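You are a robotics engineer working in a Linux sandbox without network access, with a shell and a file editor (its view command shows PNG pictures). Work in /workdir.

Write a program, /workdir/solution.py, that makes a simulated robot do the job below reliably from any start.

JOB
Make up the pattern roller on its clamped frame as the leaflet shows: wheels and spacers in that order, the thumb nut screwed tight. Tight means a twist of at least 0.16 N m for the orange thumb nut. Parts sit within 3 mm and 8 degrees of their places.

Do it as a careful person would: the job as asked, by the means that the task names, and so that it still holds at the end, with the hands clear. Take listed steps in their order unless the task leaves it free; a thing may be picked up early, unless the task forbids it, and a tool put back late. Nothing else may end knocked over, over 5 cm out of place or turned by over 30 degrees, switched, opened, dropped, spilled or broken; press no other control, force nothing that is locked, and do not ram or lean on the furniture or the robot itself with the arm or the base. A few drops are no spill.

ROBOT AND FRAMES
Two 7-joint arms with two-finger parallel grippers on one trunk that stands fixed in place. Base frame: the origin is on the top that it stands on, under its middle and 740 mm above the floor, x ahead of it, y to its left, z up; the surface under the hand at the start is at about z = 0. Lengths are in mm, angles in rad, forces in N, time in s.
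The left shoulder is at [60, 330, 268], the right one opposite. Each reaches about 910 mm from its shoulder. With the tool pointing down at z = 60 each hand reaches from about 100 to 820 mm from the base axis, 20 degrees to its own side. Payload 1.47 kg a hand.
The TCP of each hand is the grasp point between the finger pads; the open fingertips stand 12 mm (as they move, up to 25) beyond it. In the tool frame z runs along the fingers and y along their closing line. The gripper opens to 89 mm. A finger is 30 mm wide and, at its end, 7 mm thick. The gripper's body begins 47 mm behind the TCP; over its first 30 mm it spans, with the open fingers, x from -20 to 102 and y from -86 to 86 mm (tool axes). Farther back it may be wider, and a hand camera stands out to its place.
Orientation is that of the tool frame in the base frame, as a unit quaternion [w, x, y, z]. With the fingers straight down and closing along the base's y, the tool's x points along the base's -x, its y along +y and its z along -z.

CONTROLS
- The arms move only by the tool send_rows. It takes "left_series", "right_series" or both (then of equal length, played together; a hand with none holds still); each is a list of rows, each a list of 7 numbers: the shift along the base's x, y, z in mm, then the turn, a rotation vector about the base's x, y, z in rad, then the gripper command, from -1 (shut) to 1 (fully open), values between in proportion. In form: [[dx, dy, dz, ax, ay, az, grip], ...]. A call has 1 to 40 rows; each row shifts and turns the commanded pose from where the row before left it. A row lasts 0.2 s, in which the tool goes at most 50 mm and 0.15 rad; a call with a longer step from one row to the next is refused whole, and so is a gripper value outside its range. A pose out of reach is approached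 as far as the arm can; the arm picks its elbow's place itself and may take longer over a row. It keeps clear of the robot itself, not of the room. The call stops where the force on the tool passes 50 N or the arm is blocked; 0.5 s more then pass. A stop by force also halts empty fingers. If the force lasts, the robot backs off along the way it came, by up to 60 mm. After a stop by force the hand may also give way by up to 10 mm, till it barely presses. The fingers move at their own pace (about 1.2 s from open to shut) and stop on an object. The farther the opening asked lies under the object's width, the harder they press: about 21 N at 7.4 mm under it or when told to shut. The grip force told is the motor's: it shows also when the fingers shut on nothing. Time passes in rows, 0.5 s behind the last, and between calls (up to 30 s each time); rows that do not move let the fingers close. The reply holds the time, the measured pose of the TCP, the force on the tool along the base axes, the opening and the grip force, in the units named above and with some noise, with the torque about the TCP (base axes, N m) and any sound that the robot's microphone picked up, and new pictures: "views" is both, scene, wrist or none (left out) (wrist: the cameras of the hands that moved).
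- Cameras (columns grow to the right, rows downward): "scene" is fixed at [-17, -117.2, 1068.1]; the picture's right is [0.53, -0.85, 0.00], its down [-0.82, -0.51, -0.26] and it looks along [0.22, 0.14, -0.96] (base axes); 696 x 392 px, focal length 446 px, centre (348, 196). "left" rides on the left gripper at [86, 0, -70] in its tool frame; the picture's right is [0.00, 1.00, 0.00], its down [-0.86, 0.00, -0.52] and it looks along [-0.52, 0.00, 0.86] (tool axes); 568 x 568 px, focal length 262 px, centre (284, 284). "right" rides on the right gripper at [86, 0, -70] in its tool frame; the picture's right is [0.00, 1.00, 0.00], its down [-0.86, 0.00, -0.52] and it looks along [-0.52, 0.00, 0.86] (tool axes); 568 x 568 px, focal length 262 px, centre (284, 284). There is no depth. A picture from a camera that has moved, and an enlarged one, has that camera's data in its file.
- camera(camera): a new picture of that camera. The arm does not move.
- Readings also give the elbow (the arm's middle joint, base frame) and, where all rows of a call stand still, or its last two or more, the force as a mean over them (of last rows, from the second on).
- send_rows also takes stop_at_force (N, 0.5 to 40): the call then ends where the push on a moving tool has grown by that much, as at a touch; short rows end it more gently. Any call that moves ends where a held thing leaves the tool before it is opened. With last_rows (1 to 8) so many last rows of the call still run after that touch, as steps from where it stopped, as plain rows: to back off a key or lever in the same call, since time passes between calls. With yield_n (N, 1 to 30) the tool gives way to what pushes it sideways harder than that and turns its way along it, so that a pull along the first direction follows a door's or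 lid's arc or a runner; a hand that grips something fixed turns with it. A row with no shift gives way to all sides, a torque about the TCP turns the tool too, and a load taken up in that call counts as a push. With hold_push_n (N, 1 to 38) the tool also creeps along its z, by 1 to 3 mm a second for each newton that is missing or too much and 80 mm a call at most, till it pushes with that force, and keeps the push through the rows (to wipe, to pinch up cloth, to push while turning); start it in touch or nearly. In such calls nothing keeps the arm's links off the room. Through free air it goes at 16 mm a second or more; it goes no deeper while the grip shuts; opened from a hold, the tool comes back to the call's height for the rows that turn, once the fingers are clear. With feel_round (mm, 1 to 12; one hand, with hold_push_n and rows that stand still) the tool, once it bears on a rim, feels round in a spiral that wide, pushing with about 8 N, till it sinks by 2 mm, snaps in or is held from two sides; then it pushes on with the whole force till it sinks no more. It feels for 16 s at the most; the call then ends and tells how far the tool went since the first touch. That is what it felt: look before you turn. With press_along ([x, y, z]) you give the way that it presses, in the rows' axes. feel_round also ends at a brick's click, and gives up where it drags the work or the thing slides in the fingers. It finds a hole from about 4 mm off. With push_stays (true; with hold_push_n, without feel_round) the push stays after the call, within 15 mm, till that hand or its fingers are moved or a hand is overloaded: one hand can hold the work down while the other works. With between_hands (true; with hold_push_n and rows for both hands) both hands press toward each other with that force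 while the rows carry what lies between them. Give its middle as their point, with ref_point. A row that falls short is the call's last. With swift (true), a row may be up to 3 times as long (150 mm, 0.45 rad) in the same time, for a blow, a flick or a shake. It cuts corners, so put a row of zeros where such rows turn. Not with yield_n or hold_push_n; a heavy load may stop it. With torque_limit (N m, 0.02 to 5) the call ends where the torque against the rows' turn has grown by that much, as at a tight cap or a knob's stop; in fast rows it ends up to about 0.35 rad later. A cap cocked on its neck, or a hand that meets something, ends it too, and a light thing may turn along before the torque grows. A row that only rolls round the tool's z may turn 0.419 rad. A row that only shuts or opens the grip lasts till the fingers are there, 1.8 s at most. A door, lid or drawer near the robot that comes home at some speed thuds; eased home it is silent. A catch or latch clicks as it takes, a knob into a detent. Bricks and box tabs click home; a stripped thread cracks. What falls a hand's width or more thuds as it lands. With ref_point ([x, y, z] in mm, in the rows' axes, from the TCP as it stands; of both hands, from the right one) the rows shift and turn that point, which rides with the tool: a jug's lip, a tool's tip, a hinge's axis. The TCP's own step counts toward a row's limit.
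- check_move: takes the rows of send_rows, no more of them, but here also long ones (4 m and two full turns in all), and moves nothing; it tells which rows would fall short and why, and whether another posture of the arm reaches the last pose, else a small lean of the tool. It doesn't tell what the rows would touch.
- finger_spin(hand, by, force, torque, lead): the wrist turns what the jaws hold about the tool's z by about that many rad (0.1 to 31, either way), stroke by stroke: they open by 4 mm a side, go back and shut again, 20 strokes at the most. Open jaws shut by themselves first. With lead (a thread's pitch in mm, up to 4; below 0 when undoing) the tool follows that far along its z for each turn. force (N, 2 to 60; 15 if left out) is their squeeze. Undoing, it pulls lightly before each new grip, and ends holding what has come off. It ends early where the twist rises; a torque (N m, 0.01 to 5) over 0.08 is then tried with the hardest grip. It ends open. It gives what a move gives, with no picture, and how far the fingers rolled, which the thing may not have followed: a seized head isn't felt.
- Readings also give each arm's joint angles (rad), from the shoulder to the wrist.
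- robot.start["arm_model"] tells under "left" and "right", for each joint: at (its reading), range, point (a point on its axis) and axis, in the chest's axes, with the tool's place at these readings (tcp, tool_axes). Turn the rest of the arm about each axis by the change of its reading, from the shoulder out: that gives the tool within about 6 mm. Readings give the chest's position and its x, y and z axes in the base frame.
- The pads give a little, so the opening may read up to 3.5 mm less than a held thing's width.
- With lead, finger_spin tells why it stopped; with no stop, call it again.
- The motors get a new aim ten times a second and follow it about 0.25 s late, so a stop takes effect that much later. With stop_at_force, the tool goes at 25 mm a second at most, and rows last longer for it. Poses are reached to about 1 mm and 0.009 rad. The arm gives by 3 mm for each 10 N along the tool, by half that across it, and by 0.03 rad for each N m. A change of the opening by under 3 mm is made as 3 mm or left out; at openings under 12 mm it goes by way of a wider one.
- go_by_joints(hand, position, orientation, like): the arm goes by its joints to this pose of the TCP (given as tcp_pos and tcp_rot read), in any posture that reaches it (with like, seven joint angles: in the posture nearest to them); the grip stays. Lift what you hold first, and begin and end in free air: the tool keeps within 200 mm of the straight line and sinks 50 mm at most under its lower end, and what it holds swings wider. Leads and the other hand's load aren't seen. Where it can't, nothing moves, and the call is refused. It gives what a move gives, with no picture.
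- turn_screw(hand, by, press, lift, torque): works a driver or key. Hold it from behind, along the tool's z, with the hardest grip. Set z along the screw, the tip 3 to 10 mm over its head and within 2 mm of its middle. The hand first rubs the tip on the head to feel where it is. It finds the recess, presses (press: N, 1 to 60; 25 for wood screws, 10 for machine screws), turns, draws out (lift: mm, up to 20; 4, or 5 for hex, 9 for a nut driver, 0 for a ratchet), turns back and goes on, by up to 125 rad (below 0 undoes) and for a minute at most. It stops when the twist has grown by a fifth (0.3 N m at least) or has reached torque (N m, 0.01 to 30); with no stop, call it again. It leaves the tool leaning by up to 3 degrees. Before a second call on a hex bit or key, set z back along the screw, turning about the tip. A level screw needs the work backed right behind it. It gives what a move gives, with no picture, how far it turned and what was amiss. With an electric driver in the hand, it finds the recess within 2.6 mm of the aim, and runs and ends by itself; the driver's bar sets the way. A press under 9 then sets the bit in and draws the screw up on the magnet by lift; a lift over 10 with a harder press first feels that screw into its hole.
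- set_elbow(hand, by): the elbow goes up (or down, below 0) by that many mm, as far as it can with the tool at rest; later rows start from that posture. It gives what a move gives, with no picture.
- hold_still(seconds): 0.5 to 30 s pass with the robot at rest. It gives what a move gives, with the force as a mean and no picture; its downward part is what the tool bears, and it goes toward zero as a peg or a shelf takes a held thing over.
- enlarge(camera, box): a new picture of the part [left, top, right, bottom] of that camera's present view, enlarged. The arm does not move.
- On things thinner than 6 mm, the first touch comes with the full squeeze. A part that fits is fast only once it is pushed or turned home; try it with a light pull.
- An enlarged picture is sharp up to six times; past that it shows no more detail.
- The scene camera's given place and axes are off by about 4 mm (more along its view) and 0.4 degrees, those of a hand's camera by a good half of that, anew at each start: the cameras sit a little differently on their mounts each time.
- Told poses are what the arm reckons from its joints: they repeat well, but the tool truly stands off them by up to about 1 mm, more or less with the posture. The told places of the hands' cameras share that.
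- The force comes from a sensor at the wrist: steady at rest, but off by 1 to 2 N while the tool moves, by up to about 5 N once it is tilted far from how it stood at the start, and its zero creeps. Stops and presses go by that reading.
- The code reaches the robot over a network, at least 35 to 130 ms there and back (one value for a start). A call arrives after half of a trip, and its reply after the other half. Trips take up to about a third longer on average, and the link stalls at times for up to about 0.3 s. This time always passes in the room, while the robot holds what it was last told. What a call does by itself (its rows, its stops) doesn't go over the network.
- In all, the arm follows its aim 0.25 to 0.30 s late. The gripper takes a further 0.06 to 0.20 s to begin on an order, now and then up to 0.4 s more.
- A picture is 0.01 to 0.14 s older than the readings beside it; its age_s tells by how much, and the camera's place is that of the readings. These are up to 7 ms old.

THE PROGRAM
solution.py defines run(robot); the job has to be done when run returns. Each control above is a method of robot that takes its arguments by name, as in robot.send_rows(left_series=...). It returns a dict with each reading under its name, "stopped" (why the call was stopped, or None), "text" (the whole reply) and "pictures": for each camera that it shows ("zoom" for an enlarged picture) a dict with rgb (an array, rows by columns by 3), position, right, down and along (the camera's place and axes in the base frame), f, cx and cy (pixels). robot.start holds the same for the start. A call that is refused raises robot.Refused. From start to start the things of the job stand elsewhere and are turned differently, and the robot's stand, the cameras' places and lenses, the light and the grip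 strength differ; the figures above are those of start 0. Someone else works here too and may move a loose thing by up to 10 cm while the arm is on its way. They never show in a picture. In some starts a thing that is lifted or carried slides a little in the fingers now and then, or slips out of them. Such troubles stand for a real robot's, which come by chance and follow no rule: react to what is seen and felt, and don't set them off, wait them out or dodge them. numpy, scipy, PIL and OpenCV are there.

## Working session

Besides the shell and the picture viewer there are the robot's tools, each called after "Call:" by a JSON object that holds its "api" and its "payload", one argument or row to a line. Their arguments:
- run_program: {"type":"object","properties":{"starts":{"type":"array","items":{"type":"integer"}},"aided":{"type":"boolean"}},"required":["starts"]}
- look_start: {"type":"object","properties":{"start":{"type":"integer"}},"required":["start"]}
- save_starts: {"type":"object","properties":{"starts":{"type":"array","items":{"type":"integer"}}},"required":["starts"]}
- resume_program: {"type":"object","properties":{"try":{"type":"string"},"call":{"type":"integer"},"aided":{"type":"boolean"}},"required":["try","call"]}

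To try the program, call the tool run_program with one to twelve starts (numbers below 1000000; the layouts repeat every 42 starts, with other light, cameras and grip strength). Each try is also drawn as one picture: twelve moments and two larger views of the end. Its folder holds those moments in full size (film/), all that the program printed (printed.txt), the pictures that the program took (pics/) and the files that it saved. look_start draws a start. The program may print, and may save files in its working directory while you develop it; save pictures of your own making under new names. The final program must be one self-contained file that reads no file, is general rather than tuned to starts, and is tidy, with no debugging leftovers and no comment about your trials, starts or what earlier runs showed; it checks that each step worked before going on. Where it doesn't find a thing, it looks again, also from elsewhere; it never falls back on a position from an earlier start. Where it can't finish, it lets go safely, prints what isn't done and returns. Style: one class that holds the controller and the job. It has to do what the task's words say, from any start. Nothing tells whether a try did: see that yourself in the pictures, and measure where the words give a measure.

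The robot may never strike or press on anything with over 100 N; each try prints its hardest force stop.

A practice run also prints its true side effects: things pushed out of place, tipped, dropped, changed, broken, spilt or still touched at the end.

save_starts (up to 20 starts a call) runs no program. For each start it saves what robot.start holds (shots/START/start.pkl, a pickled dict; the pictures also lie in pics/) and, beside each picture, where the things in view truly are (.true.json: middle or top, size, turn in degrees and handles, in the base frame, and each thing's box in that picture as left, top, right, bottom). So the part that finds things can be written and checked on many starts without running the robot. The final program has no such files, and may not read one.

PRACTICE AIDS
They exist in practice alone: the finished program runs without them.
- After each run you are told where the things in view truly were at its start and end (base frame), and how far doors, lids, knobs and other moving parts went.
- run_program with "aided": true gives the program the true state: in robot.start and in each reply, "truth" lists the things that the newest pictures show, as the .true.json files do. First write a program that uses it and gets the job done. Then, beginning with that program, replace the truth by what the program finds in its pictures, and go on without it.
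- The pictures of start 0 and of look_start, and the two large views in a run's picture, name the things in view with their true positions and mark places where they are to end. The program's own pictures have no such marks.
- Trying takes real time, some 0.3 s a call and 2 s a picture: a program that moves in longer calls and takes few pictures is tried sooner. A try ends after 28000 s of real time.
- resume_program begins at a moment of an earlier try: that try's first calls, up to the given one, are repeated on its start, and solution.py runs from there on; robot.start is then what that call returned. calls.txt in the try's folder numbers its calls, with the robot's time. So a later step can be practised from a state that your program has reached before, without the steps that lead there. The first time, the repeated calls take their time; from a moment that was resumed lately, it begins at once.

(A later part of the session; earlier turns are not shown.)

View /workdir/runs/017_start33/film.png

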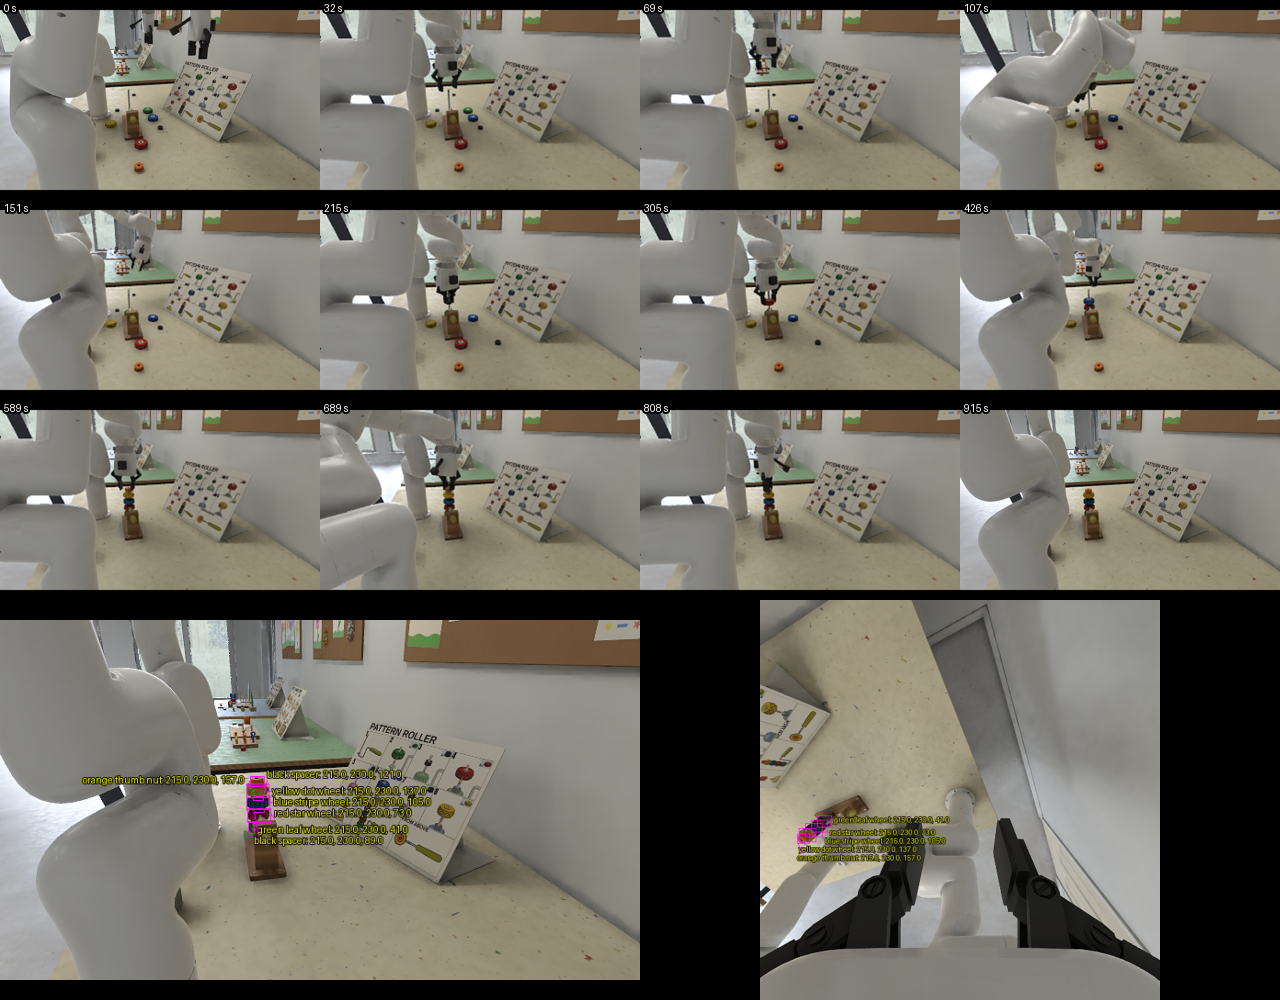

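```bash
cd /workdir; grep -E "^(##|==)" runs/017_start33/log.txt | grep -vE "route|roll_range|find_tip" | sed 's/array//g; s/np.float64//g; s/  */ /g' | cut -c1-250 | head -150
```

```text
## find_frame [] (([215.52, 158.04, 4.62]), (0.5307277669992747)) 0.3s
## find_leaflet [] (([480.11, 147.99, 5.01]), (0.6153479527907563)) 0.2s
## find_frame [] (([214.17, 233.73, 4.72]), (0.5560347802532448)) 0.4s
## find_leaflet [] (([480.42, 147.92, 5.02]), (0.5382819322403025)) 0.4s
## look_at [] 0.6s
## find_frame [] (([214.23, 231.2 , 4.73]), (0.6252570465892066)) 0.3s
## find_leaflet [] (([480.42, 147.92, 5.02]), (0.5382819322403025)) 0.4s
## note_parts [] ('scene', 'nut(205,-125)~14 red(231,6)~16 spacer(336,122)~17 spacer(149,375)~22 blue(321,223)~23 yellow(114,203)~23 spacer(267,622)~24 green(312,319)~26', 2010) 0.0s
## note_parts [] ('right', 'nut(205,-125)~14 red(231,6)~16 spacer(339,115)~9 spacer(149,375)~22 blue(324,215)~12 yellow(114,203)~23 spacer(267,622)~24 green(316,313)~14', 1808) 0.0s
## note_parts [] ('left', 'spacer(339,115)~9 blue(324,215)~12 nut(205,-125)~14 green(319,307)~13 red(231,6)~16 spacer(149,375)~22 yellow(114,203)~23 spacer(279,605)~8', 1384) 0.0s
## note_parts [] ('scene', 'spacer(279,605)~8 spacer(339,115)~9 blue(324,215)~12 green(319,307)~13 nut(205,-125)~14 red(231,6)~16 spacer(149,373)~21 yellow(114,203)~23', 1283) 0.0s
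## note_parts [] ('right', 'spacer(279,605)~8 spacer(339,115)~9 blue(324,215)~12 green(319,307)~13 nut(205,-125)~14 red(231,6)~16 spacer(149,373)~21 yellow(114,203)~23', 1121) 0.0s
## note_parts [] ('left', 'spacer(279,605)~8 spacer(339,115)~9 blue(324,215)~12 green(319,307)~13 nut(205,-125)~14 red(231,6)~16 spacer(156,367)~18 yellow(119,197)~21', 951) 0.0s
## note_parts [] ('left', 'spacer(279,605)~8 spacer(342,114)~8 blue(330,211)~11 green(319,307)~13 nut(205,-125)~14 red(231,6)~16 spacer(160,366)~10 yellow(124,195)~13', 833) 0.0s
## survey [] ['green', 'red', 'blue', 'yellow'] 3.2s
## refine_frame [] [213.92 231.2 4.71] 0.2s
## learn_axle ['right'] (([213.92, 231.2 , 0. ]), ([-0.35, 0.3 , 1.96]), ([-0.66, -1.36, -0.62])) 1.9s
== checkpoint 32 add ('green',)
## plan_grasp [] right cost 0.2 True at [319.48 306.9 0. ] tilt 0.00 lean 0.00 head 1.83 open 78.0 q [ 1.18 0.93 -0. 1.05 0. 1.16 -0.65] 0.1s
## note_parts [] ('right', 'spacer(342,114)~8 spacer(279,605)~8 spacer(160,366)~10 blue(327,213)~10 green(318,311)~7 yellow(124,195)~13 nut(205,-125)~14 red(231,6)~16', 829) 0.0s
## find_part ['green'] (([318.63, 310.86, 0. ]), ([0., 0., 1.]), 0.68, 'guess', ([318.48, 311.28, 0. ]), [([320.0, 309.0, 10.0], 0)]) 0.3s
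## pick [] True 0.4s
## find_part ['green'] (([213.54, 229.87, 200.29]), ([-0.01, 0.02, 1. ]), 0.68, 'guess', ([213.38, 230.84, 200.6 ]), [([214.0, 230.0, 210.0], 0)]) 0.3s
## inspect_load ['right'] (True, namespace(kind='green', foot=([-0.73, 0. , 25.46]), tilt=(0.009859344154420316))) 0.3s
## slip_on ['right'] True 0.4s
## find_part ['green'] (([213.42, 231.61, 31.24]), ([0., 0., 1.]), 0.65, 'guess', ([213.92, 231.2 , 31. ]), [([215.0, 230.0, 41.0], 0)]) 0.3s
## height_on_axle ['right', 'green'] 31.243669854841706 0.4s
== checkpoint 57 add ('spacer',)
## plan_grasp [] right cost 1.0 False at [159.54 365.63 0. ] tilt -0.47 lean 0.00 head -0.68 open 38.0 q [ 0.69 0.86 0.78 1.43 -0.16 0.86 2. ] 4.1s
## note_parts [] ('right', 'spacer(342,114)~8 spacer(279,605)~8 blue(327,213)~10 spacer(161,364)~8 yellow(124,195)~13 nut(205,-125)~14 red(231,6)~16', 760) 0.0s
## find_part ['spacer'] (([160.02, 364.87, 0. ]), ([0., 0., 1.]), 0.79, 'guess', ([161.15, 363.67, 0. ]), [([157.0, 365.0, 6.0], 0), ([277.0, 607.0, 6.0], 0), ([342.0, 114.0, 6.0], 0)]) 0.3s
## pick [] False 0.7s
## plan_grasp [] right cost 1.5 False at [160.02 364.87 0. ] tilt 0.45 lean -0.01 head 2.48 open 38.0 q [ 0.8 0.95 0.73 1.37 -0.2 0.82 -1.12] 5.4s
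## note_parts [] ('right', 'spacer(342,114)~8 spacer(279,605)~8 blue(327,213)~10 spacer(157,365)~6 yellow(119,190)~11 nut(205,-125)~14 red(231,6)~16', 753) 0.0s
## find_part ['spacer'] (([156.23, 365.17, 0. ]), ([0., 0., 1.]), 0.78, 'guess', ([156.57, 364.75, 0. ]), [([157.0, 365.0, 6.0], 0), ([277.0, 607.0, 6.0], 0), ([342.0, 114.0, 6.0], 0)]) 0.3s
## pick [] False 0.5s
## plan_grasp [] right cost 1.4 False at [156.23 365.17 0. ] tilt -0.41 lean 0.00 head -0.13 open 38.0 q [ 1. 1.23 0.76 0.74 -0.31 1.35 1.53] 5.0s
## note_parts [] ('right', 'spacer(342,114)~8 spacer(279,605)~8 blue(327,213)~10 spacer(161,366)~6 yellow(119,190)~11 nut(205,-125)~14 red(231,6)~16', 727) 0.0s
## find_part ['spacer'] (([159.71, 366.14, -0. ]), ([0., 0., 1.]), 0.76, 'guess', ([161.07, 365.78, -0. ]), [([157.0, 365.0, 6.0], 0), ([277.0, 607.0, 6.0], 0), ([342.0, 114.0, 6.0], 0)]) 0.3s
## pick [] False 0.5s
## plan_grasp [] left cost 1.8 False at [159.71 366.14 -0. ] tilt 0.70 lean 0.00 head -2.63 open 38.0 q [-0.79 -0.52 1.3 2.72 0.36 1.35 2.69] 6.0s
## note_parts [] ('left', 'spacer(342,114)~8 spacer(279,605)~8 blue(327,213)~10 spacer(158,363)~6 yellow(119,190)~11 nut(205,-125)~14 red(231,6)~16', 724) 0.0s
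## find_part ['spacer'] (([158.32, 362.63, 0. ]), ([0., 0., 1.]), 0.72, 'guess', ([158.13, 363.41, 0. ]), [([157.0, 365.0, 6.0], 0), ([277.0, 607.0, 6.0], 0), ([342.0, 114.0, 6.0], 0)]) 0.4s
## pick [] True 0.5s
## find_part ['spacer'] (([195.41, 382.15, 48.09]), ([-0.02, -0.01, 1. ]), 0.66, 'guess', ([195.33, 383.89, 50.59]), [([195.0, 384.0, 56.0], 0), ([277.0, 607.0, 6.0], 0), ([342.0, 114.0, 6.0], 0)]) 0.4s
## inspect_load ['left'] (True, namespace(kind='spacer', foot=([-15.49, 0. , 30.89]), tilt=(0.7228922333318497))) 0.4s
## plan_grasp [] right cost 0.4 True at [380. -20. 0.] tilt 0.00 lean 0.00 head 0.79 open 50.0 q [ 0.77 0.13 -0. 2.31 0. 0.7 -0.02] 0.1s
## plan_relay ['left'] left cost 0.3 at [380. -20. 0.] tilt 0.72 lean 0.00 head 2.88 open 38.0 q [-0.13 0.92 -0.81 1.4 0.2 1.66 2.45] 0.2s
## plan_grasp [] right cost 0.4 True at [342. 114.01 0. ] tilt 0.00 lean 0.00 head 1.05 open 50.0 q [ 1. 0.36 -0. 1.99 0. 0.79 -0.04] 0.1s
## note_parts [] ('right', 'spacer(342,116)~6 spacer(380,-20)~8 spacer(279,605)~8 blue(327,213)~10 yellow(119,190)~11 nut(208,-131)~12 red(234,-3)~11', 689) 0.0s
## find_part ['spacer'] (([341.77, 116.28, 0. ]), ([0., 0., 1.]), 0.72, 'guess', ([342.01, 116.07, 0. ]), [([381.0, -21.0, 6.0], 0), ([277.0, 607.0, 6.0], 0), ([342.0, 114.0, 6.0], 0)]) 0.4s
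## pick [] True 0.6s
## find_part ['spacer'] (([212.6 , 230.94, 200.95]), ([-0.01, 0.01, 1. ]), 0.79, 'guess', ([213.26, 231.18, 200.3 ]), [([381.0, -21.0, 6.0], 0), ([277.0, 607.0, 6.0], 0), ([214.0, 230.0, 206.0], 0)]) 0.4s
## inspect_load ['right'] (True, namespace(kind='spacer', foot=([-0.27, 0. , 26.58]), tilt=(0.007446913583216527))) 0.4s
## slip_on ['right'] True 0.4s
## find_part ['spacer'] (([213.46, 231.75, 50.94]), ([0., 0., 1.]), 0.57, 'guess', ([213.92, 231.2 , 51. ]), [([381.0, -21.0, 6.0], 0), ([277.0, 607.0, 6.0], 0), ([215.0, 230.0, 57.0], 0)]) 0.3s
## height_on_axle ['right', 'spacer'] 50.94181530423333 0.4s
== checkpoint 141 add ('red',)
## plan_grasp [] left cost 0.6 False at [234.32 -2.73 0. ] tilt -0.21 lean 0.00 head -1.12 open 66.0 q [-1.23 0.07 0.14 2.35 -0. 0.93 0.04] 4.0s
## note_parts [] ('left', 'spacer(380,-20)~8 spacer(279,605)~8 blue(327,213)~10 yellow(119,190)~11 red(238,-5)~9 nut(208,-131)~12', 682) 0.0s
## find_part ['red'] (([237.65, -3.75, 0. ]), ([0., 0., 1.]), 0.69, 'guess', ([238.43, -5.36, 0. ]), [([236.0, -4.0, 10.0], 0)]) 0.3s
## pick [] True 0.5s
## find_part ['red'] (([237.17, -0.54, 55.69]), ([ 0.01, -0.01, 1. ]), 0.7, 'guess', ([237.43, -4.53, 59.57]), [([237.0, -4.0, 69.0], 1)]) 0.3s
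## inspect_load ['left'] (True, namespace(kind='red', foot=([ 0.69, -0. , 36.73]), tilt=(-0.18850208946174135))) 0.3s
## plan_grasp [] right cost 0.4 True at [380. 100. 0.] tilt 0.00 lean 0.00 head 0.92 open 78.0 q [ 0.93 0.39 -0. 1.95 0. 0.8 0.01] 0.1s
## plan_relay ['left'] left cost 0.1 at [380. 100. 0.] tilt -0.19 lean 0.00 head -0.79 open 66.0 q [-1.04 0.1 0.4 2.29 -0.02 0.94 0.16] 0.2s
## plan_grasp [] right cost 0.4 True at [380. 100. 0.] tilt 0.00 lean 0.00 head 0.92 open 78.0 q [ 0.93 0.39 -0. 1.95 0. 0.8 0.01] 0.1s
## note_parts [] ('right', 'spacer(380,-20)~8 red(383,101)~8 spacer(279,605)~8 blue(327,213)~10 yellow(119,190)~11 nut(208,-131)~12', 667) 0.0s
## find_part ['red'] (([382.34, 100.14, 0. ]), ([0., 0., 1.]), 0.72, 'guess', ([383.1 , 100.55, 0. ]), [([382.0, 98.0, 10.0], 0)]) 0.3s
## pick [] True 0.4s
## find_part ['red'] (([213.67, 230.06, 202.39]), ([-0.01, 0. , 1. ]), 0.7, 'guess', ([213.35, 230.73, 201.2 ]), [([215.0, 229.0, 211.0], 0)]) 0.3s
## inspect_load ['right'] (True, namespace(kind='red', foot=([-1.03, 0. , 25.2 ]), tilt=(0.004466770591429169))) 0.3s
## slip_on ['right'] True 0.4s
## find_part ['red'] (([213.49, 231.77, 64.55]), ([0., 0., 1.]), 0.66, 'guess', ([213.92, 231.2 , 63. ]), [([215.0, 230.0, 73.0], 0)]) 0.3s
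## height_on_axle ['right', 'red'] 64.55409363735828 0.3s
== checkpoint 194 add ('spacer',)
## plan_grasp [] right cost 0.3 True at [380. -20. 0.] tilt 0.00 lean 0.00 head 1.57 open 50.0 q [ 0.77 0.13 -0. 2.31 0. 0.7 -0.8 ] 0.1s
## note_parts [] ('right', 'spacer(381,-19)~6 spacer(279,605)~8 blue(327,213)~10 yellow(119,190)~11 nut(206,-131)~9', 632) 0.0s
## find_part ['spacer'] (([380.39, -19.06, 0. ]), ([0., 0., 1.]), 0.72, 'guess', ([380.57, -19.09, 0. ]), [([381.0, -21.0, 6.0], 0), ([277.0, 607.0, 6.0], 0), ([215.0, 230.0, 57.0], 0)]) 0.4s
## pick [] True 0.5s
## find_part ['spacer'] (([213.11, 230.87, 200.46]), ([-0.01, 0.02, 1. ]), 0.79, 'guess', ([213.63, 231.2 , 199.3 ]), [([215.0, 229.0, 205.0], 1), ([277.0, 607.0, 6.0], 0), ([215.0, 230.0, 57.0], 0)]) 0.3s
## inspect_load ['right'] (True, namespace(kind='spacer', foot=([ 0.33, 0. , 26.92]), tilt=(0.009698649762499154))) 0.4s
## slip_on ['right'] True 0.4s
## find_part ['spacer'] (([213.7 , 231.88, 83.51]), ([0., 0., 1.]), 0.62, 'guess', ([213.92, 231.2 , 83. ]), [([215.0, 230.0, 89.0], 0), ([277.0, 607.0, 6.0], 0), ([215.0, 230.0, 57.0], 0)]) 0.3s
## height_on_axle ['right', 'spacer'] 83.50805423746465 0.4s
== checkpoint 217 add ('blue',)
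## plan_grasp [] right cost 0.2 True at [326.6 212.91 0. ] tilt 0.00 lean 0.00 head 1.83 open 78.0 q [ 1.11 0.6 -0. 1.62 0. 0.93 -0.72] 0.1s
## note_parts [] ('right', 'spacer(279,605)~8 nut(206,-131)~9 blue(327,215)~7 yellow(119,190)~11', 631) 0.0s
## find_part ['blue'] (([327.13, 214.03, 0. ]), ([0., 0., 1.]), 0.69, 'guess', ([327. , 214.52, 0. ]), [([328.0, 212.0, 10.0], 0)]) 0.3s
## pick [] True 0.4s
## find_part ['blue'] (([214.71, 228.81, 201.78]), ([-0.01, 0.02, 1. ]), 0.67, 'guess', ([214.48, 230.42, 202.6 ]), [([215.0, 228.0, 212.0], 0)]) 0.3s
## inspect_load ['right'] (True, namespace(kind='blue', foot=([-0.51, -0. , 24.31]), tilt=(0.010652223065400528))) 0.3s
## slip_on ['right'] True 0.4s
## find_part ['blue'] (([213.36, 231.69, 95.65]), ([0., 0., 1.]), 0.67, 'guess', ([213.92, 231.2 , 95. ]), [([215.0, 230.0, 105.0], 0)]) 0.3s
## height_on_axle ['right', 'blue'] 95.65206909507071 0.3s
== checkpoint 240 add ('spacer',)
## plan_grasp [] left cost 0.4 True at [278.78 605.31 0. ] tilt 0.00 lean 0.00 head 0.92 open 50.0 q [ 0.9 -0.15 -0. 2.65 -0. 0.65 -0.02] 0.1s
## refine_frame [] [215.47 229.8 4.71] 0.2s
## learn_axle ['left'] (([215.47, 229.8 , 0. ]), ([ 1.4 , 0.5 , -1.74]), ([0.27, 1.53, 0.52])) 2.0s
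## note_parts [] ('left', 'spacer(277,607)~5 nut(206,-131)~9 yellow(119,190)~11', 622) 0.0s
## find_part ['spacer'] (([277.27, 606.79, 0. ]), ([0., 0., 1.]), 0.78, 'guess', ([277.38, 606.72, 0. ]), [([215.0, 230.0, 89.0], 0), ([277.0, 607.0, 6.0], 0), ([215.0, 230.0, 57.0], 0)]) 0.3s
## pick [] True 0.5s
## find_part ['spacer'] (([213.94, 230.79, 198.54]), ([ 0.01, -0.01, 1. ]), 0.86, 'guess', ([213.78, 231.1 , 199.1 ]), [([215.0, 230.0, 89.0], 0), ([214.0, 231.0, 205.0], 0), ([215.0, 230.0, 57.0], 0)]) 0.3s
## inspect_load ['left'] (True, namespace(kind='spacer', foot=([-0.14, 0. , 27.78]), tilt=(0.008110658540183032))) 0.3s
## slip_on ['left'] True 0.4s
## find_part ['spacer'] (([215.86, 229.39, 116.04]), ([0., 0., 1.]), 0.67, 'guess', ([215.47, 229.8 , 115. ]), [([215.0, 230.0, 89.0], 0), ([215.0, 230.0, 121.0], 0), ([215.0, 230.0, 57.0], 0)]) 0.3s
## height_on_axle ['left', 'spacer'] 116.04479148321013 0.3s
== checkpoint 288 add ('yellow',)
## plan_grasp [] left cost 2.6 True at [119.45 190.28 0. ] tilt 0.00 lean 0.00 head 2.62 open 78.0 q [-2.38 -0.62 0.85 2.88 -2.5 -0.81 -1.59] 3.5s
## note_parts [] ('left', 'nut(206,-131)~9 yellow(123,194)~10', 622) 0.0s
## find_part ['yellow'] (([122.71, 194.05, 0. ]), ([0., 0., 1.]), 0.7, 'guess', ([122.71, 194.03, 0. ]), [([122.0, 194.0, 10.0], 0)]) 0.2s
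## pick [] True 0.9s
## find_part ['yellow'] (([212.67, 232.37, 200.44]), ([-0., 0., 1.]), 0.7, 'guess', ([213.66, 231.4 , 202.6 ]), [([214.0, 231.0, 212.0], 0)]) 0.3s
## inspect_load ['left'] (True, namespace(kind='yellow', foot=([-1.9 , 0. , 26.56]), tilt=(-0.0019533594606241152))) 0.3s
## slip_on ['left'] True 0.5s
## find_part ['yellow'] (([215.22, 230.11, 125.52]), ([0., 0., 1.]), 0.74, 'guess', ([215.47, 229.8 , 127. ]), [([215.0, 230.0, 137.0], 0)]) 0.3s
## height_on_axle ['left', 'yellow'] 125.5186854101824 0.3s
== checkpoint 323 add ('nut',)
## plan_grasp [] right cost 1.0 True at [ 206.08 -130.93 0. ] tilt 0.00 lean 0.00 head 0.92 open 57.0 q [ 0.94 -0.58 0. 2.98 0. 0.74 0.02] 0.1s
## note_parts [] ('right', 'nut(209,-130)~6', 576) 0.0s
## find_part ['nut'] (([ 209.29, -129.54, 0. ]), ([0., 0., 1.]), 0.66, 'guess', ([ 209.44, -129.54, 0. ]), [([209.0, -132.0, 8.0], 0)]) 0.3s
## pick [] True 0.5s
## find_part ['nut'] (([213.06, 231.01, 198.56]), ([-0.01, 0.01, 1. ]), 0.7, 'guess', ([213.58, 231.29, 197. ]), [([214.0, 230.0, 205.0], 0)]) 0.3s
## inspect_load ['right'] (True, namespace(kind='nut', foot=([ 0.15, 0. , 28.92]), tilt=(0.007812656919921867))) 0.3s
## slip_on ['right'] True 0.4s
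## find_part ['nut'] (([213.45, 231.72, 157.21]), ([0., 0., 1.]), 0.66, 'guess', ([213.92, 231.2 , 155. ]), [([215.0, 230.0, 164.0], 0)]) 0.3s
## height_on_axle ['right', 'nut'] 157.211863684378 0.4s
== checkpoint 355 tighten ('right',)
## find_part ['nut'] (([213.59, 231.79, 157.34]), ([0., 0., 1.]), 0.67, 'guess', ([213.92, 231.2 , 152.2 ]), [([215.0, 230.0, 164.0], 0)]) 0.3s
## height_on_axle ['right', 'nut'] 157.34193212577844 0.4s
## run_nut_down ['right'] 0.0 0.2s
## find_part ['nut'] (([213.7 , 231.64, 155.4 ]), ([0., 0., 1.]), 0.65, 'guess', ([213.92, 231.2 , 152.2 ]), [([215.0, 230.0, 163.0], 0)]) 0.3s
## height_on_axle ['right', 'nut'] 155.39704948062513 0.4s
## run_nut_down ['right'] 0.27 0.2s
## find_part ['nut'] (([213.61, 231.64, 150.22]), ([0., 0., 1.]), 0.68, 'guess', ([213.92, 231.2 , 152.2 ]), [([215.0, 230.0, 157.0], 0)]) 0.3s
## height_on_axle ['right', 'nut'] 150.22076467853447 0.4s
```

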